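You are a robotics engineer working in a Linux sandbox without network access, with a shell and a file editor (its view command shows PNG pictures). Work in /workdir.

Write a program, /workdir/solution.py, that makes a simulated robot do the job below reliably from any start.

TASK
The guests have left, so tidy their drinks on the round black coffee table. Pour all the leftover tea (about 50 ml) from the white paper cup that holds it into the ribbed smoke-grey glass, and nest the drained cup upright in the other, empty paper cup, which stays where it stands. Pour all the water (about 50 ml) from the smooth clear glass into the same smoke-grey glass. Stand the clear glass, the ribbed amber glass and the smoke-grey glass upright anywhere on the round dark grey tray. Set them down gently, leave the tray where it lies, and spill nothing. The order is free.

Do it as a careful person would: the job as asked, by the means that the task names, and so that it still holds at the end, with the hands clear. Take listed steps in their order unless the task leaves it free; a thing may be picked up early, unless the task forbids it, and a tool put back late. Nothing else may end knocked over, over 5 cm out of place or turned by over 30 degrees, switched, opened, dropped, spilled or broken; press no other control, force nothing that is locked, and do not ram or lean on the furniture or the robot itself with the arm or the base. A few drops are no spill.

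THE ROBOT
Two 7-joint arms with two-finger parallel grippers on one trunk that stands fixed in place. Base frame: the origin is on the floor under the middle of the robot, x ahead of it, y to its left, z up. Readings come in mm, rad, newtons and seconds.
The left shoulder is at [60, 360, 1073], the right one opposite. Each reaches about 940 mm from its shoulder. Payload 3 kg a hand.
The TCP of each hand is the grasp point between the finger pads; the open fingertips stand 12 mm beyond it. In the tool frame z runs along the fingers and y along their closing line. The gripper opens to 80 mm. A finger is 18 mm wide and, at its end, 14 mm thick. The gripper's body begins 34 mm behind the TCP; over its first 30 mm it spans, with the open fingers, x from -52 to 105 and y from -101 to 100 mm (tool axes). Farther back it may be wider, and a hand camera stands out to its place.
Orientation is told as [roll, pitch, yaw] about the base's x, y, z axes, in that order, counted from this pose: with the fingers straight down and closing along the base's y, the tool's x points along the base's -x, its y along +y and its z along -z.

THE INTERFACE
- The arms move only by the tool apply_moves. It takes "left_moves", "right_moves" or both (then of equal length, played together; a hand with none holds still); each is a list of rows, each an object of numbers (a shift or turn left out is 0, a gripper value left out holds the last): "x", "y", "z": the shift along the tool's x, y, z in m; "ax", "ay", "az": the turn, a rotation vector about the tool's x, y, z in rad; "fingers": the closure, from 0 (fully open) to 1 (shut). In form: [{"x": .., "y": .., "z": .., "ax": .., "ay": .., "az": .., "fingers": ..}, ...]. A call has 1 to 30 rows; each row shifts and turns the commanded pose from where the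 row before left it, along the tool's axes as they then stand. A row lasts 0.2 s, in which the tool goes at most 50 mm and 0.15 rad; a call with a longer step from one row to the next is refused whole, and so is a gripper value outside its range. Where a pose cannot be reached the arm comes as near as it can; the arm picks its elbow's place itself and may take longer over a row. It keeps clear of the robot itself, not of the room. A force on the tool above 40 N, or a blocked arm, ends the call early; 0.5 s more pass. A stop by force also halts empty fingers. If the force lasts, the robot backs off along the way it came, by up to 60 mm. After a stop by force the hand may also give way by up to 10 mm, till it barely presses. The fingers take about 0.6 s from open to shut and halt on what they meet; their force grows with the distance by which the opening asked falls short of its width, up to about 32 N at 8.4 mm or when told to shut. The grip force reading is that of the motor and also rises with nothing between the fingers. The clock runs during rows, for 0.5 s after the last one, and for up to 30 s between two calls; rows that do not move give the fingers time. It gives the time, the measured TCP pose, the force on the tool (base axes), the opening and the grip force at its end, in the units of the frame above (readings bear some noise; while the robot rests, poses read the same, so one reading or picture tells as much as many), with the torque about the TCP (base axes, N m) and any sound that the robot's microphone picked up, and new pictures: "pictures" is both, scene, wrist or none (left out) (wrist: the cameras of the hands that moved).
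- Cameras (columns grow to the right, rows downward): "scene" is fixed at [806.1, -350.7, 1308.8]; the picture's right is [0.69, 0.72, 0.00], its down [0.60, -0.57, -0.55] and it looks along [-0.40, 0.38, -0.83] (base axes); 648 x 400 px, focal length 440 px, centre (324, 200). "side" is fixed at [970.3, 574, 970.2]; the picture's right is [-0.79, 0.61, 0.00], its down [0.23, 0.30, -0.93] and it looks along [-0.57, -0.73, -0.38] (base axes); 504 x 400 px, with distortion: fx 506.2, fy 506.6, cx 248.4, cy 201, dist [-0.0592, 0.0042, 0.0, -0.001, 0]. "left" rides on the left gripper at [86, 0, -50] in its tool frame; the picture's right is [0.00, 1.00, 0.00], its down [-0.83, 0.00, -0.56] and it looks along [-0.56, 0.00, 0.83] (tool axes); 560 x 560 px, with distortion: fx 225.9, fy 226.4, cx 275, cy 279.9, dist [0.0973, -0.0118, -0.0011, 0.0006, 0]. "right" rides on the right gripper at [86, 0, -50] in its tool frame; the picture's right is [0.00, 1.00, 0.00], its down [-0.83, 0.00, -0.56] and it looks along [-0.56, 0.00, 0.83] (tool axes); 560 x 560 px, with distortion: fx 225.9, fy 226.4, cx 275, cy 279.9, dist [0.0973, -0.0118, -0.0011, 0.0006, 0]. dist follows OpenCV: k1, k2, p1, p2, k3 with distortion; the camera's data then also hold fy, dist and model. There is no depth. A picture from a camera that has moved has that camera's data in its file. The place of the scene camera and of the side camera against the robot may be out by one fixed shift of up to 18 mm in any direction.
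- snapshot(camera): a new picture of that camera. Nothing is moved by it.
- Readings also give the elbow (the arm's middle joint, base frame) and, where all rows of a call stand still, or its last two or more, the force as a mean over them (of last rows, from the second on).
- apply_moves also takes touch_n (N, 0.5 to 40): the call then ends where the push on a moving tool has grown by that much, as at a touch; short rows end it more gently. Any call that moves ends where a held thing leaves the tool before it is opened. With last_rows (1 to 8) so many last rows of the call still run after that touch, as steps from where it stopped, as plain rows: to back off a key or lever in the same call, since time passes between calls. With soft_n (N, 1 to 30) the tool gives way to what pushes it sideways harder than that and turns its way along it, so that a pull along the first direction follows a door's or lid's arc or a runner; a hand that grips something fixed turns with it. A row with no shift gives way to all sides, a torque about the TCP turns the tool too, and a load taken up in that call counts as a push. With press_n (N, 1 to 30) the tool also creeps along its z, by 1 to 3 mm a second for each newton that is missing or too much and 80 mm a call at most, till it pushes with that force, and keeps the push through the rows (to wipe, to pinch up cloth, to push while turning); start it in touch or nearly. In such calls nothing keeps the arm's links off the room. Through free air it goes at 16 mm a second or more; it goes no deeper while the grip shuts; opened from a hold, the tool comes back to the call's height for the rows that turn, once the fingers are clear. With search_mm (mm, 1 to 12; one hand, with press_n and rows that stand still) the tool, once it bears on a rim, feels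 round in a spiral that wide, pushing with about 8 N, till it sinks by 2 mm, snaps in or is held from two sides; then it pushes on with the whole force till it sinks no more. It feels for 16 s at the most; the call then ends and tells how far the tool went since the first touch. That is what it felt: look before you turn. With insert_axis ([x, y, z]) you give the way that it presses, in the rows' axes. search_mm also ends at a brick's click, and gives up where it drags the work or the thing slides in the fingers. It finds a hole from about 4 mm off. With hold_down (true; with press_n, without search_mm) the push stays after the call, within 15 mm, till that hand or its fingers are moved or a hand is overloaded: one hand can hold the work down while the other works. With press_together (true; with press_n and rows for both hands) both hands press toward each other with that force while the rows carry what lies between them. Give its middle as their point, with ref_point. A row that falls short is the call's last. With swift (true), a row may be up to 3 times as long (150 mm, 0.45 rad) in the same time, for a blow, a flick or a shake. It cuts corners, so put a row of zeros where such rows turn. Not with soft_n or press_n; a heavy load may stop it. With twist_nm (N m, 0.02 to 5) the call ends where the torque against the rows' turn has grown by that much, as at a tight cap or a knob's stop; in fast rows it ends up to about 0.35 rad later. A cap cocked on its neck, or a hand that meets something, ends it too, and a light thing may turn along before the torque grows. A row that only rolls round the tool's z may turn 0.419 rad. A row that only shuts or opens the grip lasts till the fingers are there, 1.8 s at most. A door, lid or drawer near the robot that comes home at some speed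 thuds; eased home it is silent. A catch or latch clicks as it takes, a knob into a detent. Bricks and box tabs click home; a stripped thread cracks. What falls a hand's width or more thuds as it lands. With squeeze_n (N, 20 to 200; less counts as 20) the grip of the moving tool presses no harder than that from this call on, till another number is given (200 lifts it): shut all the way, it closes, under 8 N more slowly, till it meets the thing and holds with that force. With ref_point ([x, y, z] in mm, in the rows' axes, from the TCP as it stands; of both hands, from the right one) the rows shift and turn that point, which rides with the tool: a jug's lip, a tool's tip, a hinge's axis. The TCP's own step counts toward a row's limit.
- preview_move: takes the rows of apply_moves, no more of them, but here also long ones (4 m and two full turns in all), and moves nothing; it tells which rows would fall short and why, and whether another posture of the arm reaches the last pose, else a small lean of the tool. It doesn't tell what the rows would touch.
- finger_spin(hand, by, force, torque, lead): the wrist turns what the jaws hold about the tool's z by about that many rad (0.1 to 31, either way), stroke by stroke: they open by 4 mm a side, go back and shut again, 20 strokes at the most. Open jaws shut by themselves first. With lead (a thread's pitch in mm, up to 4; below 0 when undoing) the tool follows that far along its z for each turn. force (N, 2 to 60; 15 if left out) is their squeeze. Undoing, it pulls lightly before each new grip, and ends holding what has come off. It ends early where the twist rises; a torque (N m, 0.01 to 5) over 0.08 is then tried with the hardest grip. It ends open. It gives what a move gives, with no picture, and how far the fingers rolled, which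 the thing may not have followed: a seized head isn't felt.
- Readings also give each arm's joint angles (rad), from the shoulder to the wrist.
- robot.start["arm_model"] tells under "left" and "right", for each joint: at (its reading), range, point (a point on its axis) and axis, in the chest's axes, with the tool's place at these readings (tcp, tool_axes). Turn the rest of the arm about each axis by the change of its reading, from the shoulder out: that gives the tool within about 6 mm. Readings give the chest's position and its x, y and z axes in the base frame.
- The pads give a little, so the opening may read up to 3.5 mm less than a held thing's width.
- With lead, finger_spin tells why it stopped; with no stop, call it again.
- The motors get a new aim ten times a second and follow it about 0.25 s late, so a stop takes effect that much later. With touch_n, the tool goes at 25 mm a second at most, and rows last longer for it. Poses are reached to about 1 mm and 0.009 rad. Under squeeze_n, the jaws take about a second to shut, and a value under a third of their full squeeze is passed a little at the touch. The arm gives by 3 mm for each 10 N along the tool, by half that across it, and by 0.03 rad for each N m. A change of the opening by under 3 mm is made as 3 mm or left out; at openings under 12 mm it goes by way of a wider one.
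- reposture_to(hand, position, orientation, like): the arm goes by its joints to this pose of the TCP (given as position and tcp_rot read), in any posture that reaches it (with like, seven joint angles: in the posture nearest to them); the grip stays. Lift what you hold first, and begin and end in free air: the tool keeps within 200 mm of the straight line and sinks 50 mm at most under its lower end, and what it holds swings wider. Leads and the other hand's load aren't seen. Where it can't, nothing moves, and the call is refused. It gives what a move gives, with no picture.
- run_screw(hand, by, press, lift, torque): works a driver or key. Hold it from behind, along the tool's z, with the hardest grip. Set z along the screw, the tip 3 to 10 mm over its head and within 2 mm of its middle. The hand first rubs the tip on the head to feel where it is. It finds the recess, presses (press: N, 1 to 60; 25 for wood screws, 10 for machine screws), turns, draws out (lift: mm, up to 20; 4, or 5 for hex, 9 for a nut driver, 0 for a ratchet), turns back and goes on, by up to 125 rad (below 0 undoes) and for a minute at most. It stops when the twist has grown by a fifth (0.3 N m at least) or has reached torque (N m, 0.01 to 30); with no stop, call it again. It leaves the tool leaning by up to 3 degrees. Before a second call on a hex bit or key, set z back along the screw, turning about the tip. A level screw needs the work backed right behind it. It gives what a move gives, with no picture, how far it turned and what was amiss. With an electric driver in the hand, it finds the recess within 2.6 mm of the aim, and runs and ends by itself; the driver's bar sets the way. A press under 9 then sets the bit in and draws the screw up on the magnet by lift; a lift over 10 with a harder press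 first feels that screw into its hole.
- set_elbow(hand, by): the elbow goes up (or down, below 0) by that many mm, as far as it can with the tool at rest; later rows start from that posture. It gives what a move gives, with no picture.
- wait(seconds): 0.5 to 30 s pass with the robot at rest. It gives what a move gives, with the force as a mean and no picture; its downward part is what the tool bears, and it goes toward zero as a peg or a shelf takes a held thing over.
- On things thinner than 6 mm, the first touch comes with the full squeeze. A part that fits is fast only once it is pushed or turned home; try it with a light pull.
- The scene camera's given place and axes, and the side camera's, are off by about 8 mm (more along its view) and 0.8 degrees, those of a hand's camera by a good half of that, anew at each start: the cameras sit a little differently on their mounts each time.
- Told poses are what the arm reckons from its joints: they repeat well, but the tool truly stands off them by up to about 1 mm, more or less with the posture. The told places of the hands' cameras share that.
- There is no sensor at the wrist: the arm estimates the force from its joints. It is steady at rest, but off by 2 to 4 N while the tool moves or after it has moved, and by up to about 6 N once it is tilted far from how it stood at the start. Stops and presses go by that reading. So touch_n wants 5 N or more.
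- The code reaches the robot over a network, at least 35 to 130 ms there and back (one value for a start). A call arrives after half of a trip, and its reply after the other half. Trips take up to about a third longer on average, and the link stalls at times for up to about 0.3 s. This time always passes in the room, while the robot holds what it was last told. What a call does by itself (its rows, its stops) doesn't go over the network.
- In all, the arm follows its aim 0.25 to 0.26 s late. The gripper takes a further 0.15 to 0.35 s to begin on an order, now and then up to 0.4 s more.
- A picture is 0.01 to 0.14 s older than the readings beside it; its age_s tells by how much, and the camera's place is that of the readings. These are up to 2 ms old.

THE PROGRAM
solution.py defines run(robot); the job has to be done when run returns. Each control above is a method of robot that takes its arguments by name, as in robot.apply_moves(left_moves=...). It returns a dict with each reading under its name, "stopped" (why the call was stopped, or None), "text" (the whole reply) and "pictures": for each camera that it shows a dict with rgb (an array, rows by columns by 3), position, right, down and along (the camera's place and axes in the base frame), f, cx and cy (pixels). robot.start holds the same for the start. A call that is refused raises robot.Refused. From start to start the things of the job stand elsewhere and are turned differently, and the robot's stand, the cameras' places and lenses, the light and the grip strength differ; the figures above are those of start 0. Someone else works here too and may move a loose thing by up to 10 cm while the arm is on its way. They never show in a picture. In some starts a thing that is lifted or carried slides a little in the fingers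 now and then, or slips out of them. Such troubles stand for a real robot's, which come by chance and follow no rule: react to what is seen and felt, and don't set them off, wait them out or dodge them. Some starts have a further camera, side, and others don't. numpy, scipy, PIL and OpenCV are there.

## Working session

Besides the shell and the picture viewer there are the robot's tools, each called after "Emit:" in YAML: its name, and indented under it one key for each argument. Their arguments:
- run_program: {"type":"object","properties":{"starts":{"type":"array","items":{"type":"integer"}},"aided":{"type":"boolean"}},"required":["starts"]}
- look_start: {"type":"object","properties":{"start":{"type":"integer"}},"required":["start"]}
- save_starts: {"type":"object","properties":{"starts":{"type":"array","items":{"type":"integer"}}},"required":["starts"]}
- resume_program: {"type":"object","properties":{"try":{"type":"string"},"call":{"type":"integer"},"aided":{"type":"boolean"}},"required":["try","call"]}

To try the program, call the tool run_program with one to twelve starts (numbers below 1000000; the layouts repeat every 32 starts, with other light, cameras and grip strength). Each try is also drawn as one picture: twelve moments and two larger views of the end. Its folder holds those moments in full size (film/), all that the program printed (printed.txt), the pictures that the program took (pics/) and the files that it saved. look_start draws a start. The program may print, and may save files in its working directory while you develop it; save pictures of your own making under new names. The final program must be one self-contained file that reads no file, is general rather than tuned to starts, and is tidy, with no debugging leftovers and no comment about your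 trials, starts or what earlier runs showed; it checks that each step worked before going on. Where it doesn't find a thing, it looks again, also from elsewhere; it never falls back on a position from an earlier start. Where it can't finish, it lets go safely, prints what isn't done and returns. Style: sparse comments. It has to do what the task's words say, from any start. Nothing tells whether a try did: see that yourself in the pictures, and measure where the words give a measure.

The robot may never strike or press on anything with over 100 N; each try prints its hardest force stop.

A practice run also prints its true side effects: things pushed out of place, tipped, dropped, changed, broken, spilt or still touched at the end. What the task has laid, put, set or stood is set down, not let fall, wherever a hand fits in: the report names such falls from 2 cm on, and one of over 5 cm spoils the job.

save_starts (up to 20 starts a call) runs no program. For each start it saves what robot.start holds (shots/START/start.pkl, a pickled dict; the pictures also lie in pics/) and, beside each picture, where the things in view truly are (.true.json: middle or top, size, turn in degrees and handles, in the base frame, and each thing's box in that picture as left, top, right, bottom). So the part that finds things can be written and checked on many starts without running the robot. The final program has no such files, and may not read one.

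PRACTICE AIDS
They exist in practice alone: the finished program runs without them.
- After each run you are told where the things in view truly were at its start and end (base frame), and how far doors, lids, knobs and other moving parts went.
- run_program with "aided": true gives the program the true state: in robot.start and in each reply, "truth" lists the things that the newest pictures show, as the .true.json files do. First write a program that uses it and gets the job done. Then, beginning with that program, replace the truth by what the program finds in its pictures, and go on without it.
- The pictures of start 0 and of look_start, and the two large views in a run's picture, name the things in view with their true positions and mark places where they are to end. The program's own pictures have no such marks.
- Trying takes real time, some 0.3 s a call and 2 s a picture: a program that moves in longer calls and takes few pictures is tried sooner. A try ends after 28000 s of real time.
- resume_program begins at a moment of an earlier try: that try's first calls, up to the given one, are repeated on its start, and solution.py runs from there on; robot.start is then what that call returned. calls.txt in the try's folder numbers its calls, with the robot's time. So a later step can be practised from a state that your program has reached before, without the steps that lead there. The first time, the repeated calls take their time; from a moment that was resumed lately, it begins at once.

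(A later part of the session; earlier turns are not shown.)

```bash
cd /workdir && cat src/c_plan.py src/e_motion.py
```

```text
# ---------------------------------------------------------------- planning
#
# A path is a run of vessel poses (foot x, y, z, heading, tilt toward the heading).
# The grip, which is the tool's pose in the vessel's frame, turns it into tool poses.

HOVER = 85.0
OPENING = 30.0
OVER_ALL = TABLE_Z + 155
LEANS = np.radians([0, 14, 27])
FULL_TILT = np.radians(106)
HEADINGS = np.radians(np.arange(0, 360, 15))
SWIVELS = np.array([-0.7, 0.0, 0.7])


@dataclass
class Grip:
    p: np.ndarray
    rot: np.ndarray

    def __getitem__(self, i):
        return Grip(self.p[i], self.rot[i])

    @property
    def lean(self):
        return np.arcsin(self.rot[..., 0, 2])

    def tool_poses(self, path):
        rot = turn(2, path[..., 3]) @ turn(1, path[..., 4])
        return path[..., :3] + apply(rot, self.p), rot @ self.rot

    def vessel_pose(self, p, rot):
        axes = rot @ self.rot.T
        heading = bearing(axes[:, 1]) - np.pi / 2
        tilt = np.arctan2(axes[:, 2] @ spokes(heading), axes[2, 2])
        return np.r_[p - axes @ self.p, heading, tilt]


@dataclass
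class Plans:
    """Rival plans for one arm and one vessel; every array has a row for each."""
    arm: Arm
    name: str
    grip: Grip
    pose: np.ndarray
    q: np.ndarray
    cost: np.ndarray
    parts: dict = field(default_factory=dict)

    def __len__(self):
        return len(self.cost)

    def __getitem__(self, i):
        return replace(self, grip=self.grip[i], pose=self.pose[i], q=self.q[i], cost=self.cost[i],
                       parts={k: v[i] for k, v in self.parts.items()})

    def best(self, count, kinds=None):
        """The cheapest plans, and of each kind only one."""
        order = np.argsort(self.cost)
        if kinds is not None:
            order = order[np.sort(np.unique(kinds[order], axis=0, return_index=True)[1])]
        return self[order[:count]]

    def best_of_each_lean(self, count, kinds=None):
        ranked = self.best(len(self), kinds)
        same = np.isclose(ranked.grip.lean[:, None], ranked.grip.lean)
        return ranked[np.tril(same).sum(1) <= count]

    def within_reach(self, pose):
        p, rot = self.grip.tool_poses(pose)
        return self[np.linalg.norm(p - 207 * rot[:, :, 2] - self.arm.shoulder, axis=1) < 785]

    def extended(self, part, path, things, holding=True, spared=None):
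        """These plans, each followed by its path, less those that strain or collide."""
        p, rot = self.grip[:, None].tool_poses(path)
        postures, strain = self.arm.follow(self.q, p, rot)
        earlier = {k: v for k, v in self.parts.items() if k != part}
        plans = replace(self, pose=path[:, -1], q=postures[:, -1], cost=self.cost + strain,
                        parts={**earlier, part: path})
        live = np.flatnonzero(np.isfinite(plans.cost))
        if len(live):
            plans.cost[live] += self.crowding(postures[live], p[live], rot[live], path[live],
                                              things, holding, spared)
        return plans[np.isfinite(plans.cost)]

    def crowding(self, postures, p, rot, path, things, holding, spared):
        shape = SHAPES[self.name]
        others = {k: v for k, v in things.items() if k != self.name}
        strangers = {k: v for k, v in others.items() if k != spared}
        centres, radii = self.arm.balls(postures.reshape(-1, 7))
        centres = centres.reshape(len(p), -1, len(radii), 3)
        body = placed(np.vstack([PALM, CAMERA_BOX]), p, rot)
        fingers = placed(finger_points(OPENING), p, rot)
        gaps = [gap_to_things(body, others), gap_to_things(fingers, strangers),
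                gap_to_things(centres, others, radii), gap_to_fixtures(body),
                gap_to_fixtures(centres[:, :, :7], radii[:7])]
        if holding:
            skin = placed(skin_points(shape), path[..., :3],
                          turn(2, path[..., 3]) @ turn(1, path[..., 4]))
            gaps.append(gap_to_things(skin, strangers) + 2)
        return gap_cost(np.min(gaps, axis=0))


def grips_for(shape):
    """Pinches of the wall: ribbed glasses are wider than the jaws, and a paper cup would crush."""
    lean, side = combinations(LEANS, [-1, 1])
    depth = np.minimum(34 * np.cos(lean) - 21 * np.sin(lean) - 7, 15 if shape is CUP else 19)
    p = np.c_[0 * lean, shape.wall_radius * side, shape.height - depth]
    return Grip(p, turn(0, -side * shape.flare) @ tool_turn(0, lean)), 3.5 * lean


def line(a, b, steps):
    return a[:, None] + (b - a)[:, None] * np.linspace(0, 1, steps + 1)[:, None]


def at_height(pose, z):
    pose = np.array(pose, float)
    pose[..., 2] = z
    return pose


def upright(foot, heading):
    return np.c_[np.broadcast_to(foot, (len(heading), 3)), heading, 0 * heading]


def carry_path(start, end, z):
    """Up to a height, across, and down again."""
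    a, b = at_height(start, np.maximum(z, start[:, 2])), at_height(end, np.maximum(z, end[:, 2]))
    return np.hstack([line(start, a, 3), line(a, b, 11)[:, 1:], line(b, end, 3)[:, 1:]])


def beside(pose, grip):
    """Aside from a pose, so that the hand's camera sees past the vessel to what is under it."""
    offset = -np.sign(grip.p[:, 1:2]) * 90 * spokes(pose[:, 3] + np.pi / 2)
    return at_height(pose + np.c_[offset, 0 * offset[:, :2]], OVER_ALL)


def pour_path(shape, receiver, heading, lean):
    """From upright to drained, with the lip over the glass, and wall and palm clear of its rim."""
    tilt = np.linspace(0, FULL_TILT - shape.flare, 13)
    slope = np.minimum(tilt + np.arctan((shape.rim - shape.radius(40)) / (shape.height - 40)), 1.45)
    for_wall = 17 + np.minimum((shape.height + 8) * np.cos(tilt), 44 / np.tan(slope + 1e-3))
    for_palm = 21 + 34 * np.maximum(tilt - lean[:, None] - 1.35, 0)
    lip = (RIBBED.height + np.maximum(for_wall, for_palm))[..., None] * UP - [10, 0, 0]
    foot = lip - turn(1, tilt) @ np.array([shape.rim, 0, shape.height])
    feet = receiver + apply(turn(2, heading)[:, None], foot)
    return np.dstack([feet, *np.meshgrid(heading, tilt, indexing="ij")])


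def plan_pick(arm, name, things):
    grips, costs = grips_for(SHAPES[name])
    kind, heading, swivel = combinations(np.arange(len(costs)), HEADINGS, SWIVELS)
    pose = upright(things[name], heading)
    hover = at_height(pose, pose[:, 2] + HOVER)
    q, reached = arm.solve(*grips[kind].tool_poses(hover), swivel)
    plans = Plans(arm, name, grips[kind], hover, q, costs[kind] + 0.2 * np.abs(swivel), {"posture": q})
    return plans[reached].extended("reach", line(hover, pose, 4)[reached], things, holding=False)


def plan_pour(plans, things):
    index, swing = combinations(np.arange(len(plans)), np.radians(np.arange(-160, 161, 20)))
    plans = plans[index]
    plans.parts["pour"] = pour_path(SHAPES[plans.name], things["smoked glass"],
                                    plans.pose[:, 3] + swing, plans.grip.lean)
    plans = plans.within_reach(plans.parts["pour"][:, -1])
    look = beside(plans.parts["pour"][:, 0], plans.grip)
    plans = plans.extended("bring", carry_path(plans.pose, look, OVER_ALL), things)
    plans = plans.extended("close in", line(plans.pose, plans.parts["pour"][:, 0], 2), things)
    plans = plans.extended("pour", plans.parts["pour"], things)
    return plans.extended("right", plans.parts["pour"][:, ::-1], things)


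def plan_nest(plans, things):
    index, swing = combinations(np.arange(len(plans)), np.radians(np.arange(-150, 151, 15)))
    plans = plans[index]
    end = upright(things["empty cup"] + NEST_RISE * UP, plans.pose[:, 3] + swing)
    plans.parts["lower"] = line(at_height(end, OVER_ALL), end, 5)
    plans = plans.within_reach(end)
    look = beside(plans.parts["lower"][:, 0], plans.grip)
    plans = plans.extended("carry", carry_path(plans.pose, look, OVER_ALL), things)
    plans = plans.extended("over", line(plans.pose, plans.parts["lower"][:, 0], 2), things)
    return plan_release(plans, things, "empty cup")


def plan_stand(plans, things, spots, spot_costs=0.0):
    """Stand the vessel at one of the spots, by a low way if one is free."""
    swings = np.radians(np.arange(-150, 151, 30 if len(spots) > 1 else 15))
    index, spot, swing, high = combinations(np.arange(len(plans)), np.arange(len(spots)), swings, [0, 1])
    plans = plans[index]
    plans.cost += np.broadcast_to(spot_costs, len(spots))[spot] + 0.6 * high
    end = upright(spots[spot], plans.pose[:, 3] + swing)
    over = at_height(end, TABLE_Z + TRAY.height + 22)
    plans.parts["carry"] = carry_path(plans.pose, over, np.where(high, OVER_ALL, over[:, 2]))
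    plans.parts["lower"] = line(over, end, 3)
    plans = plans.within_reach(end)
    return plan_release(plans.extended("carry", plans.parts["carry"], things), things)


def plan_release(plans, things, spared=None):
    plans = plans.extended("lower", plans.parts["lower"], things, spared=spared)
    leave = line(plans.pose, at_height(plans.pose, plans.pose[:, 2] + HOVER), 3)
    return plans.extended("leave", leave, things, holding=False, spared=spared)


# ---------------------------------------------------------------- motion

class Setback(Exception):
    """A step did not go as planned; the job looks around and tries again."""


def paced(p, rot, step, spin):
    """Poses, one for each row, that ease in and out along a run of poses."""
    turns = rotvec(rot[:-1].transpose(0, 2, 1) @ rot[1:])
    spans = np.maximum(np.linalg.norm(np.diff(p, axis=0), axis=1) / step,
                       np.linalg.norm(turns, axis=1) / spin) + 1e-6
    marks = np.r_[0, np.cumsum(spans)]
    count = int(np.ceil(marks[-1] + (1.5 if marks[-1] > 2 else 0.5)))
    pace = np.minimum(1, np.minimum(np.arange(count), np.arange(count)[::-1]) * 0.4 + 0.4)
    s = np.interp(np.cumsum(pace) / pace.sum() * marks[-1], marks, np.arange(len(marks)))
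    i = np.minimum(s.astype(int), len(turns) - 1)
    share = (s - i)[:, None]
    return p[i] + share * (p[i + 1] - p[i]), rot[i] @ matrix(share * turns[i])


def rows_along(p, rot):
    back = rot[:-1].transpose(0, 2, 1)
    steps = np.hstack([apply(back, np.diff(p, axis=0)) / 1000, rotvec(back @ rot[1:])])
    return [dict(zip(("x", "y", "z", "ax", "ay", "az"), map(float, step))) for step in steps]


class Body:
    """The robot's controls, with the commanded poses kept track of."""

    def __init__(self, robot):
        self.robot = robot
        self.state = robot.start
        self.arms = {hand: Arm(robot.start, hand) for hand in HANDS}
        self.aim = {hand: tool_pose(robot.start, hand) for hand in HANDS}

    def pose(self, hand):
        return tool_pose(self.state, hand)

    def joints(self, hand):
        return np.array(self.state[hand + "_joint angles"])

    def width(self, hand):
        return self.state[hand + "_gripper_width"]

    def squeeze(self, hand):
        return self.state[hand + "_grasp_force"]

    def from_aim(self, hand, p, rot):
        return (np.vstack([self.aim[hand][0], np.reshape(p, (-1, 3))]),
                np.vstack([self.aim[hand][1][None], np.reshape(rot, (-1, 3, 3))]))

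    def move(self, hand, p, rot, step=42.0, spin=0.135, opening=None, pause=0, **options):
        """Go through the poses; returns why the robot stopped early, if it did."""
        p, rot = self.from_aim(hand, *paced(*self.from_aim(hand, p, rot), step, spin))
        rows = rows_along(p, rot) + [{"x": 0.0} for _ in range(pause)]
        if opening is not None:
            rows[0]["fingers"] = 1 - opening / 80
        for part in np.array_split(np.arange(len(rows)), -(-len(rows) // 30)):
            self.state = self.robot.apply_moves(**{hand + "_moves": [rows[i] for i in part]}, **options)
            if self.state["stopped"]:
                self.aim[hand] = self.pose(hand)
                return self.state["stopped"]
        now, now_rot = self.pose(hand)
        drift = rotvec(now_rot @ rot[-1].T)
        if np.linalg.norm(now - p[-1]) > 6 or np.linalg.norm(drift) > 0.05:
            self.aim[hand] = now, now_rot
            return "the arm fell short"
        self.aim[hand] = p[-1] + 0.3 * (now - p[-1]), matrix(0.3 * drift) @ rot[-1]
        return None

    def go(self, hand, p, rot, **options):
        stopped = self.move(hand, p, rot, **options)
        if stopped:
            raise Setback(stopped)

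    def shift(self, hand, offset, **options):
        return self.move(hand, self.aim[hand][0] + offset, self.aim[hand][1], **options)

    def fingers(self, hand, opening, **options):
        self.state = self.robot.apply_moves(**{hand + "_moves": [{"fingers": 1 - opening / 80}]}, **options)
        if self.state["stopped"]:
            self.aim[hand] = self.pose(hand)

    def can_follow(self, hand, p, rot):
        rows = rows_along(*self.from_aim(hand, p, rot))
        try:
            return "fall short" not in self.robot.preview_move(**{hand + "_moves": rows})["text"]
        except self.robot.Refused:
            return False

    def repose(self, hand, p, rot, q):
        """Take up a posture in free air; False where the robot can't."""
        rpy = Rotation.from_matrix(rot @ FINGERS_DOWN).as_euler("xyz")
        try:
            self.state = self.robot.reposture_to(hand=hand, position=p.tolist(),
                                                 orientation=rpy.tolist(), like=q.tolist())
        except self.robot.Refused as refusal:
            print("REFUSED", refusal)
            return False
        arrived = not self.state["stopped"] and np.linalg.norm(self.pose(hand)[0] - p) < 6
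        self.aim[hand] = (p, rot) if arrived else self.pose(hand)
        return arrived

    def picture(self, camera):
        return self.robot.snapshot(camera=camera)["pictures"][camera]
```

```bash
cd /workdir && cat src/f_job.py
```

```text
# ---------------------------------------------------------------- the job

POURED = ("tea cup", "clear glass")
CLEAR_OF_TABLE = TABLE_Z + 265
CAMERA_IN_TOOL = np.array([86.0, 0.0, -50.0])
# Heading off the arm's line, lean, and the camera's distance back from and height over the table.
SURVEY_VIEWS = ((0.0, -0.25, 130, 440), (0.95, -0.1, 190, 370), (0.0, 0.25, 330, 330), (-0.95, -0.1, 190, 370))
TRAY_SPOTS = np.vstack([circle(16) * 92, circle(8) * 50, [0, 0, 0]]) + TRAY_FLOOR * UP


@dataclass
class Held:
    hand: str
    name: str
    grip: Grip
    origin: np.ndarray


class Job:
    def __init__(self, robot):
        self.body = Body(robot)
        self.eyes = Eyes(self.body)
        self.parked = set()
        self.surveyed = set()
        self.drained = set()
        self.held = None

    @property
    def things(self):
        return self.eyes.things

    # -- moving the empty hands

    def rise(self, hand):
        lack = CLEAR_OF_TABLE - self.body.aim[hand][0][2]
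        if lack > 10:
            self.body.shift(hand, lack * UP)

    def take_posture(self, hand, p, rot, costs):
        """Go to the cheapest of these poses that the arm can take."""
        arm = self.body.arms[hand]
        index, swivel = combinations(np.arange(len(p)), SWIVELS)
        q, reached = arm.solve(p[index], rot[index], swivel)
        gap = np.minimum(gap_to_fixtures(placed(np.vstack([PALM, CAMERA_BOX]), p[index], rot[index])),
                         gap_to_fixtures(arm.balls(q)[0][:, :7], 60.0))
        cost = costs[index] + np.abs(swivel) + 2 * shortfall(arm.slack(q), 0.3)
        cost[~reached | (gap < 15) | (q[:, 3] < 0.7) | (arm.slack(q) < 0.05)] = np.inf
        self.rise(hand)
        self.parked.discard(hand)
        return any(np.isfinite(cost[i]) and self.body.repose(hand, p[index[i]], rot[index[i]], q[i])
                   for i in np.argsort(cost)[:5])

    def park(self, hand):
        """Out of the other arm's way and of the scene camera's sight."""
        if hand in self.parked:
            return
        arm = self.body.arms[hand]
        heading, reach = combinations(arm.side * np.radians([10, 30, 50, 70]), [370, 470])
        p = at_height(arm.shoulder + reach[:, None] * spokes(heading), 980)
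        eye = self.body.robot.start["pictures"]["scene"]["position"]
        sight = np.linspace(eye, self.eyes.middle(), 20)
        gap = np.linalg.norm((p + 120 * UP)[:, None] - sight, axis=2).min(1)
        costs = 6 * shortfall(gap, 380) + 6 * shortfall(flat_distance(p, self.eyes.middle()), 650)
        if self.take_posture(hand, p, tool_turn(heading, 0), costs):
            self.parked.add(hand)

    def free(self, hand):
        self.park(HANDS[1 - HANDS.index(hand)])

    def survey(self, hand, views=SURVEY_VIEWS):
        self.free(hand)
        middle = self.eyes.middle()
        pictures = []
        for swing, lean, back, height in views:
            toward = bearing(middle - self.body.arms[hand].shoulder)
            pull, extra, lift = combinations(np.arange(-100, 301, 50.0), [0, 0.25], [0, 70])
            rot = tool_turn(toward + swing + 0 * pull, lean + extra)
            p = (middle - back * spokes(toward + swing) - pull[:, None] * spokes(toward)
                 + (height + lift)[:, None] * UP - rot @ CAMERA_IN_TOOL)
            if self.take_posture(hand, p, rot, np.abs(pull) / 60 + 3 * extra + lift / 50):
                pictures.append(self.eyes.shot(hand))
        self.eyes.find_all(pictures + [self.eyes.shot("scene")])
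        self.surveyed.add(hand)

    def nearer_hand(self):
        return min(HANDS, key=lambda h: flat_distance(self.body.arms[h].shoulder, self.eyes.middle()))

    # -- choosing how to do a step

    def free_spots(self, name, things):
        spots = things["tray"] + TRAY_SPOTS
        gap = np.full(len(spots), 99.0)
        for other, foot in things.items():
            if other not in (name, "tray"):
                gap = np.minimum(gap, flat_distance(spots, foot) - SHAPES[other].rim - SHAPES[name].rim)
        inward = 0.4 * (np.linalg.norm(TRAY_SPOTS, axis=1) < 80)
        return spots[gap > 18], (inward + shortfall(gap, 60))[gap > 18]

    def onward(self, plans, things, spots=None):
        """Extend plans for a vessel in the grip to the end of its handling."""
        name = plans.name
        if name in POURED and name not in self.drained:
            plans = plan_pour(plans, things)
            plans = plans.best_of_each_lean(3, np.c_[plans.pose[:, 3], plans.grip.lean].round(1))
        if name == "tea cup":
            return plan_nest(plans, things)
        spots, costs = self.free_spots(name, things) if spots is None else (spots, 0.0)
        return plan_stand(plans.best(2 if len(spots) > 1 else 18), things, spots, costs)

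    def options(self, name, things, spots=None):
        """Whole plans for a vessel, the best first."""
        found = []
        for hand, arm in self.body.arms.items():
            plans = self.onward(plan_pick(arm, name, things).best_of_each_lean(8), things, spots)
            plans.cost += 0 if hand in self.surveyed else 0.8
            plans = plans.best(3, plans.parts["posture"].round(1))
            found += [plans[[i]] for i in range(len(plans))]
        return sorted(found, key=lambda plan: plan.cost[0])

    def options_for_receiver(self):
        """Plans that stand the smoked glass where both drinks can be poured into it."""
        name, things = "smoked glass", self.things
        spots, costs = self.free_spots(name, things)
        sources = [n for n in ("tea cup", "clear glass") if n not in self.drained]
        for source in sources:
            visits = [source] + ["empty cup"] * (source == "tea cup")
            costs = costs + np.min([
                np.maximum(flat_distance(spots, arm.shoulder) - 560, 0) / 50
                + sum(max(flat_distance(things[n], arm.shoulder) - 690, 0) / 15 for n in visits)
                for arm in self.body.arms.values()], axis=0)
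        rated = []
        while np.isfinite(costs).any() and sum(total < 40 for total, _ in rated) < 2:
            i = np.argmin(costs)
            spot, total = spots[i], costs[i]
            costs[flat_distance(spots, spot) < 50] = np.inf
            plans = self.options(name, things, spot[None])
            if plans:
                for source in sources:
                    later = self.options(source, {**things, name: spot})
                    total += later[0].cost[0] if later else 40
                rated.append((total + plans[0].cost[0], plans))
        return min(rated, key=lambda r: r[0])[1] if rated else []

    # -- handling

    def approach(self, options):
        for plan in options:
            hand = plan.arm.hand
            if hand not in self.surveyed:
                self.survey(hand)
            self.free(hand)
            self.rise(hand)
            self.parked.discard(hand)
            p, rot = plan.grip[0].tool_poses(plan.parts["reach"][0, 0])
            if self.body.repose(hand, at_height(p, max(p[2], CLEAR_OF_TABLE)), rot, plan.parts["posture"][0]):
                route = np.vstack([path[0, ::-4][::-1] for part, path in plan.parts.items() if part != "posture"])
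                if self.body.can_follow(hand, *plan.grip[0].tool_poses(route)):
                    return plan
                print("PREVIEW FAILS")
        raise Setback("no way to reach it")

    def sight(self, hand, name, pose):
        """The pose, set right by a new look at the thing that stands there."""
        if not self.eyes.confirm(name, self.eyes.shot(hand), self.held):
            raise Setback(f"the {name} is not where it was")
        return np.r_[self.things[name][:2], pose[2:]]

    def take(self, plan):
        body, hand, name, grip = self.body, plan.arm.hand, plan.name, plan.grip[0]
        pose = plan.parts["reach"][0, -1]
        for height in (HOVER, SHAPES[name].height - grip.p[2] + 27):
            pose = self.sight(hand, name, pose)
            body.go(hand, *grip.tool_poses(at_height(pose, pose[2] + height)), step=30, opening=OPENING)
        pose = self.sight(hand, name, pose)
        body.go(hand, *grip.tool_poses(pose), step=6, touch_n=9)
        body.fingers(hand, 0, squeeze_n=20 if SHAPES[name] is CUP else 200)
        self.held = Held(hand, name, grip, pose[:3])
        print("took", name, body.width(hand), body.squeeze(hand))
        self.check_hold()

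    def check_hold(self):
        if not 1.8 < self.body.width(self.held.hand) < 10:
            raise Setback(f"the {self.held.name} is not between the fingers")

    def carry(self, path, **options):
        self.body.go(self.held.hand, *self.held.grip.tool_poses(path), **options)
        self.check_hold()

    def travel(self, path):
        """Follow a carry path, and see how the vessel then sits in the fingers."""
        here = self.held.grip.vessel_pose(*self.body.aim[self.held.hand])
        for leg, step in ((at_height(here, path[3, 2])[None], 22), (path[4:15], 30), (path[15:], 22)):
            if np.abs(leg[-1] - here)[:3].max() > 3 or len(leg) > 3:
                self.carry(leg, step=step)
                self.eyes.shot(self.held.hand)
                here = leg[-1]

    def aimed_at(self, name, path, planned):
        """The path, shifted by as much as the thing is now seen off its planned place."""
        shift = self.sight(self.held.hand, name, path[0])[:2] - planned[name][:2]
        return path + np.r_[shift, 0, 0, 0]

    def pour(self, plan, planned):
        self.travel(plan.parts["bring"][0])
        path = self.aimed_at("smoked glass", plan.parts["pour"][0], planned)
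        dry = 6 if plan.name == "tea cup" else 7
        self.carry(path[0], step=25)
        self.carry(path[1:dry], step=30, spin=0.1)
        self.carry(path[dry:], step=15, spin=0.05, pause=6)
        self.eyes.shot(self.held.hand)
        self.drained.add(plan.name)
        self.carry(path[-2::-1], step=30)

    def put(self, plan, planned):
        body, hand, name, grip = self.body, self.held.hand, self.held.name, self.held.grip
        self.travel(plan.parts["carry"][0])
        lower = plan.parts["lower"][0]
        if "over" in plan.parts:
            lower = self.aimed_at("empty cup", lower, planned)
            self.carry(lower[0], step=25)
            self.carry(at_height(lower[-1], TABLE_Z + CUP.height + 16), step=20)
        p, rot = grip.tool_poses(lower[-1])
        body.go(hand, p + 20 * UP, rot, step=6, touch_n=6)
        stop = body.move(hand, p - 6 * UP, rot, step=2.5, touch_n=5.5)
        print("down", name, (body.pose(hand)[0] - p).round(1), (stop or "")[:30], body.state[hand + "_contact_force"])
        body.fingers(hand, 24)
        self.held = None
        self.things[name] = lower[-1, :3]
        body.go(hand, body.aim[hand][0] + HOVER * UP, rot, step=25)
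        self.sight(hand, name, lower[-1])

    def do(self):
        self.survey(self.nearer_hand())
        for name in ("smoked glass", "tea cup", "clear glass", "amber glass"):
            for attempt in range(3):
                planned = dict(self.things)
                options = self.options_for_receiver() if name == "smoked glass" else self.options(name, self.things)
                try:
                    plan = self.approach(options)
                    print("PLAN", name, plan.arm.hand, plan.cost.round(1), np.degrees(plan.grip.lean).round())
                    self.take(plan)
                    if "pour" in plan.parts:
                        self.pour(plan, planned)
                    self.put(plan, planned)
                    break
                except Setback as why:
                    print("SETBACK", name, why)
                    if self.held:
                        hand = self.held.hand
                        self.eyes.shot("scene"); self.eyes.shot(hand)
                        self.body.fingers(hand, 30); self.held = None
                        self.rise(hand)
                    self.survey(self.nearer_hand())
        self.survey(self.nearer_hand())


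def run(robot):
    job = Job(robot)
    job.do()
```

```bash
cd /workdir && for f in dev/eyes_truth.py dev/logwrap.py dev/data.py dev/v0.py dev/t4.py dev/t5.py dev/tile.py dev/jtest.py dev/hold.py; do echo "=== $f"; cat $f; done; ls runs; ls runs/021_start1 runs/021_start1/pics | head -80
```

```text
=== dev/eyes_truth.py
class Eyes:
    def __init__(self, body):
        self.body=body; self.things={}; self.first=True; self.update(body.robot.start['truth'])
    def update(self, truth):
        cups=[]
        for t in truth:
            n=t['name'].replace('used ','').replace('round ',''); c=np.array([t['centre'][0],t['centre'][1],t['foot_top_z'][0]])
            if 'cup' in n: cups.append(c)
            elif n in SHAPES: self.things[n]=c
        if self.first:
            cups.sort(key=lambda c:np.linalg.norm(c-self.things['amber glass'])); self.first=False
        if len(cups)==2: self.things['tea cup'],self.things['empty cup']=cups
    def middle(self):
        v=np.array([self.things[n] for n in self.things]); return at_height((v.mean(0)+self.things['tray'])/2,TABLE_Z) if not hasattr(self,'m') else self.m
    def shot(self,c):
        self.m=self.middle()
        r=self.body.robot.snapshot(camera=c); return r
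    def find_all(self,ps):
        for p in ps: self.update(p['truth'])
    def confirm(self,name,p,held):
        old=self.things[name]; self.update(p['truth']); d=flat_distance(old,self.things[name])
        if d>5: print('MOVED',name,old,self.things[name])
        return d<12

=== dev/logwrap.py

import time, pickle
class Logged:
    def __init__(s,r):
        s._r=r; s.start=r.start; s.Refused=r.Refused; s.log=[('start',{},r.start)]; s.seen={}; s.n=0
    def __getattr__(s,name):
        def call(**k):
            s.n+=1
            r=getattr(s._r,name)(**k); s.log.append((name,k,r))
            if r.get('stopped') and 'as much as was asked' not in r['stopped']: print('  [%d] stopped:'%s.n,r['stopped'][:110])
            if name=='preview_move' and 'fall short' in r['text']: print('  [%d]'%s.n,r['text'][:250])
            for key in r:
                if 'sound' in key or 'heard' in key or 'micro' in key: print('  [%d] t=%s'%(s.n,r.get('time')),key,r[key])
            return r
        return call
_run=run
def run(robot):
    L=Logged(robot); t=time.time()
    try: _run(L)
    finally:
        pickle.dump(L.log,open('log.pkl','wb')); print('real',round(time.time()-t),'cpu',round(time.process_time()))
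=== dev/data.py
import pickle, glob, numpy as np, sys
def load(run):
    """snapshots of a logged run with the state and truth at that time"""
    L=pickle.load(open(f'/workdir/runs/{run}/log.pkl','rb')); state=L[0][2]; out=[]
    for i,(n,k,r) in enumerate(L):
        if 'time' in r and 'left_position' in r: state=r
        if n=='snapshot':
            out.append(dict(i=i,cam=k['camera'],pic=r['pictures'][k['camera']],state=state,truth=r.get('truth')))
    return L[0][2],out
RUNS=['021_start%d'%s for s in (1,6,10,13,15,22,27,30)]
OLD=['011_start%d'%s for s in (3,6,10,20)]+['007_start%d'%s for s in (0,1,3,10)]
=== dev/v0.py
exec(open('/workdir/src/a_head.py').read())
class View:
    def __init__(self, picture):
        lens = np.array([[picture["f"], 0, picture["cx"]], [0, picture.get("fy", picture["f"]), picture["cy"]], [0, 0, 1]])
        size = picture["rgb"].shape[1::-1]
        maps = cv2.initUndistortRectifyMap(lens, np.array(picture.get("dist", np.zeros(5))), None, lens, size, cv2.CV_32FC1)
        self.rgb = cv2.remap(picture["rgb"].astype(np.float32), *maps, cv2.INTER_CUBIC, borderMode=cv2.BORDER_REPLICATE)
        self.open = (maps[0] > 2) & (maps[0] < size[0] - 3) & (maps[1] > 2) & (maps[1] < size[1] - 3)
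        self.lens = lens
        self.told = np.array(picture["position"], float), np.array([picture[k] for k in ("right", "down", "along")]).T
        self.mount=np.zeros(6)
        soft = cv2.GaussianBlur(self.rgb, (0, 0), 0.6)
        gx, gy = cv2.Scharr(soft, -1, 1, 0) / 32, cv2.Scharr(soft, -1, 0, 1) / 32
        energy = (gx * gx + gy * gy).sum(2)
        floor = 3 * np.median(energy[self.open]) + 0.5
        self.edges = np.dstack([(gx * gx - gy * gy).sum(2), 2 * (gx * gy).sum(2)]) / (cv2.GaussianBlur(energy, (0, 0), 2) + floor)[..., None]
    def pose(self, mount=None):
        m=self.mount if mount is None else mount
        return self.told[0] + self.told[1] @ m[:3], self.told[1] @ matrix(m[3:])
    def project(self, points, mount=None):
        eye, axes = self.pose(mount)
        seen = (points - eye) @ axes @ self.lens.T
        return seen[..., :2] / np.maximum(seen[..., 2:], 1e-3), seen[...,2]
    def sample(self, image, uv):
        flat=np.clip(uv,-9,2000).reshape(-1,uv.shape[-2],2).astype(np.float32)
        return cv2.remap(image, flat, None, cv2.INTER_LINEAR).reshape(uv.shape[:-1]+image.shape[2:])
    def along(self, points, tangents, half=0.):
        uv,d=self.project(points); t=self.project(points+tangents)[0]-uv; t/=np.linalg.norm(t,axis=-1,keepdims=True)+1e-9
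        want=np.stack([t[...,1]**2-t[...,0]**2,-2*t[...,0]*t[...,1]],-1)
        n=t[...,::-1]*[1,-1]*(np.maximum(half*self.lens[0,0]/np.maximum(d,1),0.9)*(np.asarray(half)>0))[...,None]
        e=(self.sample(self.edges,uv+n)+self.sample(self.edges,uv-n))/2
        seen=self.sample(self.open.astype(np.float32),uv)
        return (e*want).sum(-1)*seen, seen
def mask_hand(v,state,cam):
    if cam not in HANDS: return
    p,R=tool_pose(state,cam); o=state[cam+'_gripper_width']/2; m=v.open.astype(np.uint8)
    for s in (-1,1):
        pts=np.array([(x,s*(o+y),z) for x in (-13,13) for y,z in ((-2,14),(16,14),(0,-40),(32,-30))])
        cv2.fillConvexPoly(m,cv2.convexHull(v.project(pts@R.T+p)[0].astype(np.int32)),0)
    m[int(v.project(np.array([22,0,-32.])@R.T+p)[0][1]):]=0
    v.open=m>0
=== dev/t4.py
import sys; sys.path.insert(0,'/workdir/dev')
from data import *
from scipy.optimize import least_squares, minimize
exec(open('/workdir/dev/v0.py').read())
np.set_printoptions(precision=2,suppress=True,linewidth=200)
RIM={'cup':(31.8,76.8,1.2),'clear':(35,117,1.2),'smoked':(44.3,121,1.2),'amber':(44.3,121,1.2),'tray':(163,22,2)}
def standing(s):
    out=[]; held=[np.array(s['state'][h+'_position']) for h in HANDS if s['state'][h+'_grasp_force']>5]
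    cups=[t for t in s['truth'] if 'cup' in t['name']]
    for t in s['truth']:
        k=next((k for k in RIM if k in t['name']),None); c=np.array(t['centre'])
        if not k or any(np.linalg.norm(c-p)<80 for p in held): continue
        if k=='cup' and any(0<u['centre'][2]-c[2]<40 for u in cups): continue
        out.append((k,np.r_[c[:2],t['foot_top_z'][0]]))
    return out
def ring(v,feet,r,z,half,n=64):
    c=circle(n); sc,seen=v.along(feet[...,None,:]+c*r+z*UP,np.cross(UP,c),half)
    return sc.sum(-1)/np.maximum(seen.sum(-1),n/2),seen.mean(-1)
def views(run):
    st,S=load(run); out={}
    for s in S:
        v=View(s['pic']); mask_hand(v,s['state'],s['cam']); v.things=standing(s); v.s=s
        v.holding=s['cam'] in HANDS and s['state'][s['cam']+'_grasp_force']>5
        out.setdefault(s['cam'],[]).append(v)
    return out
if __name__=='__main__':
  M={}
  for run in RUNS+OLD[:4]:
    for cam,V in views(run).items():
        V=[v for v in V if not v.holding]; m=np.zeros(6)
        for reach,step in ((16 if cam in HANDS else 30,1.),(3,.25)):
            obs=[]; g=np.arange(-reach,reach+.01,step); G=np.c_[np.array(combinations(g,g)).T,np.zeros(len(g)**2)]
            for v in V:
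                v.mount=m
                for k,f in v.things:
                    if k in('smoked','amber') and reach>5: continue
                    if ring(v,f[None],*RIM[k])[1][0]<0.7 or v.project(f)[1]>1300: continue
                    sc=ring(v,f+G,*RIM[k])[0]; i=sc.argmax(); top=RIM[k][1]*UP
                    obs.append((v,f+top,v.project(f+G[i]+top)[0],sc[i]))
            def res(x): return np.r_[np.concatenate([(v.project(f,x)[0]-uv) for v,f,uv,w in obs]),x[:3]/8,x[3:]/0.015]
            r=least_squares(res,m,loss='cauchy',x_scale=[1,1,1,.003,.003,.003]); m=r.x
        e=np.linalg.norm(r.fun[:-6].reshape(-1,2),axis=1)
        print(run,cam,len(obs),m[:3],np.degrees(m[3:]),np.percentile(e,[50,90])); M[run,cam]=m
  pickle.dump(M,open('/workdir/dev/mounts.pkl','wb'))
=== dev/t5.py
import sys; sys.path.insert(0,'/workdir/dev')
from t4 import *
M=pickle.load(open('/workdir/dev/mounts.pkl','rb'))
R={'cup':(np.arange(15,40,.5),np.arange(-6,90,.5)),'clear':(np.arange(18,43,.5),np.arange(-6,130,.5)),'ribbed':(np.arange(20,52,.5),np.arange(-6,132,.5)),'tray':(np.arange(135,175,.5),np.arange(-8,36,.5))}
acc={k:[0,0,0] for k in R}
for run in RUNS:
    for cam,V in views(run).items():
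        if cam=='scene': continue
        for v in V:
            if v.holding: continue
            v.mount=M[run,cam]; eye=v.pose()[0]
            for k,f in v.things:
                K='ribbed' if k in('smoked','amber') else k
                if np.linalg.norm(eye-f-100*UP)>(260 if k!='tray' else 400) or ring(v,f[None],*RIM[k])[1][0]<0.6: continue
                r,z=np.meshgrid(*R[K]); c=circle(48)
                P=f+c*r[...,None,None]+z[...,None,None]*UP
                sc,seen=v.along(P.reshape(-1,48,3),np.cross(UP,c))
                # silhouettes
                a0=bearing(eye-f); d=flat_distance(eye,f)
                slope={'cup':0.12+0*z,'clear':np.where(z<35,.17,0),'ribbed':np.interp(z,[0,15,60,85,122],[.05,.2,.22,0.03,0]),'tray':.3+0*z}[K]
                cs=(r+slope*(eye[2]-f[2]-z))/d; ok=np.abs(cs)<.9; da=np.arccos(np.clip(cs,-1,1))[...,None]*[1,-1]; sp=spokes(a0+da)
                s2,seen2=v.along((f+sp*r[...,None,None]+z[...,None,None]*UP).reshape(-1,2,3),(sp*slope[...,None,None]+UP).reshape(-1,2,3))
                acc[K][0]+=sc.mean(-1).reshape(r.shape); acc[K][1]+=s2.mean(-1).reshape(r.shape)*ok; acc[K][2]+=1
pickle.dump((R,acc),open('/workdir/dev/acc.pkl','wb'))
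=== dev/tile.py
import sys, cv2, numpy as np
cols=int(sys.argv[1]); sc=float(sys.argv[2]); ims=[]
for f in sys.argv[3:]:
    box=None
    if '@' in f: f,b=f.split('@'); box=list(map(int,b.split(',')))
    im=cv2.imread(f)
    if box: im=im[box[1]:box[3],box[0]:box[2]]
    im=cv2.resize(im,None,fx=sc,fy=sc,interpolation=cv2.INTER_CUBIC if sc>1 else cv2.INTER_AREA)
    cv2.putText(im,f.split('/')[-1][:-4],(4,14),0,0.45,(0,255,0),1); ims.append(im)
H=max(i.shape[0] for i in ims);W=max(i.shape[1] for i in ims); rows=(len(ims)+cols-1)//cols
o=np.zeros((H*rows,W*cols,3),np.uint8)
for k,im in enumerate(ims): o[k//cols*H:k//cols*H+im.shape[0],k%cols*W:k%cols*W+im.shape[1]]=im
cv2.imwrite('/workdir/dev/m.png',o)
=== dev/jtest.py
import sys; sys.path.insert(0,'/workdir/dev')
from ptest import truth_things, pickle, time
exec(''.join(open('/workdir/src/'+f).read() for f in ('a_head.py','b_kin.py','c_plan.py','e_motion.py','f_job.py')))
class Eyes:
    def __init__(s,b): s.things={}
class R: pass
for i in map(int,sys.argv[1:]):
    r=R(); r.start=pickle.load(open(f'/workdir/shots/{i}/start.pkl','rb')); J=Job(r); J.things.update(truth_things(i)); out=[]; t=time.time()
    for n in ("smoked glass", "tea cup", "clear glass", "amber glass"):
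        o=J.options_for_receiver() if n[0]=='s' else J.options(n,J.things)
        if o:
            J.things[n]=o[0].parts['lower'][0,-1,:3]; J.surveyed.add(o[0].arm.hand); out.append('%s %s %.1f l%.0f'%(n[:3],o[0].arm.hand[0],o[0].cost[0],np.degrees(np.arccos(-o[0].grip.rot[0,2,2]))))
        else: out.append(n[:3]+' NONE')
    print(i,out,round(time.time()-t,1))
=== dev/hold.py
import pickle, sys, numpy as np
exec(open('/workdir/src/a_head.py').read())
for run in sys.argv[1:]:
  L=pickle.load(open(f'/workdir/runs/{run}/log.pkl','rb')); last=None; print('==',run)
  for i,(n,k,r) in enumerate(L):
    h=k.get('hand') or next((x[:-6] for x in k if x.endswith('_moves')),None)
    if 'time' in r and h and r.get('truth'):
        if r[h+'_grasp_force']<2: last=None; continue
        p,R=tool_pose(r,h)
        ts=[t for t in r['truth'] if np.linalg.norm(np.array(t['centre'])-p)<80 and (last is None or t['name']==last[0])]
        if not ts: continue
        t=min(ts,key=lambda t:np.linalg.norm(np.array(t['centre'])-p)); o=(np.array(t['centre'])-p)@R
        if last is None or np.linalg.norm(o-last[1])>1.9:
            print(' ' if last else '',i,t['name'][5:10],'t%.1f z%.0f w%.1f g%.0f'%(r['time'],p[2],r[h+'_gripper_width'],r[h+'_grasp_force']),o.round(1),'tilt',t['tilt'],'S' if r['stopped'] else '',r.get('heard',''))
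        last=t['name'],o
003_start0
004_start0
005_start0
006_start0
007_start0
007_start1
007_start10
007_start3
008_start0
008_start1
008_start10
008_start2
008_start3
008_start4
008_start42
008_start5
008_start6
008_start7
008_start8
008_start9
009_start0
009_start42
009_start6
009_start8
010_start0
010_start42
010_start6
010_start8
011_start10
011_start20
011_start3
011_start6
012_start6
013_start6
014_start6
015_start6
016_start6
017_start6
018_start6
019_start1
019_start10
019_start2
019_start3
019_start4
019_start5
019_start6
019_start7
020_start1
020_start3
020_start5
020_start6
020_start7
021_start1
021_start10
021_start13
021_start15
021_start22
021_start27
021_start30
021_start6
runs/021_start1:
calls.txt
film
film.png
log.pkl
pics
printed.txt
solution.py

runs/021_start1/pics:
000_left.json
000_left.png
000_right.json
000_right.png
000_scene.json
000_scene.png
000_side.json
000_side.png
004_left.json
004_left.png
006_left.json
006_left.png
009_left.json
009_left.png
011_left.json
011_left.png
012_scene.json
012_scene.png
016_left.json
016_left.png
018_left.json
018_left.png
020_left.json
020_left.png
025_left.json
025_left.png
028_left.json
028_left.png
034_left.json
034_left.png
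039_left.json
039_left.png
041_left.json
041_left.png
043_left.json
043_left.png
048_left.json
048_left.png
052_left.json
052_left.png
053_left.json
053_left.png
058_left.json
058_left.png
061_left.json
061_left.png
064_left.json
064_left.png
065_left.json
065_left.png
074_left.json
074_left.png
078_left.json
078_left.png
081_left.json
081_left.png
083_left.json
083_left.png
088_left.json
088_left.png
090_left.json
090_left.png
091_left.json
091_left.png
097_left.json
097_left.png
100_left.json
100_left.png
103_left.json
103_left.png
```

View /workdir/start0/pics/000_scene.png

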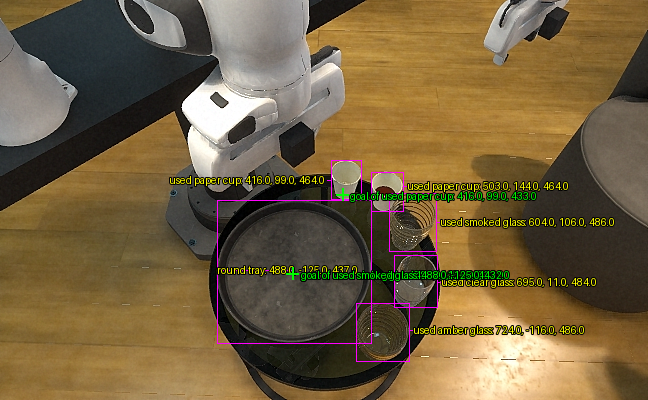

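```bash
cd /workdir && python3 dev/tile.py 4 0.7 $(ls runs/021_start1/pics/*left.png | sed -n 2,13p)
```

```text
(no output)
```

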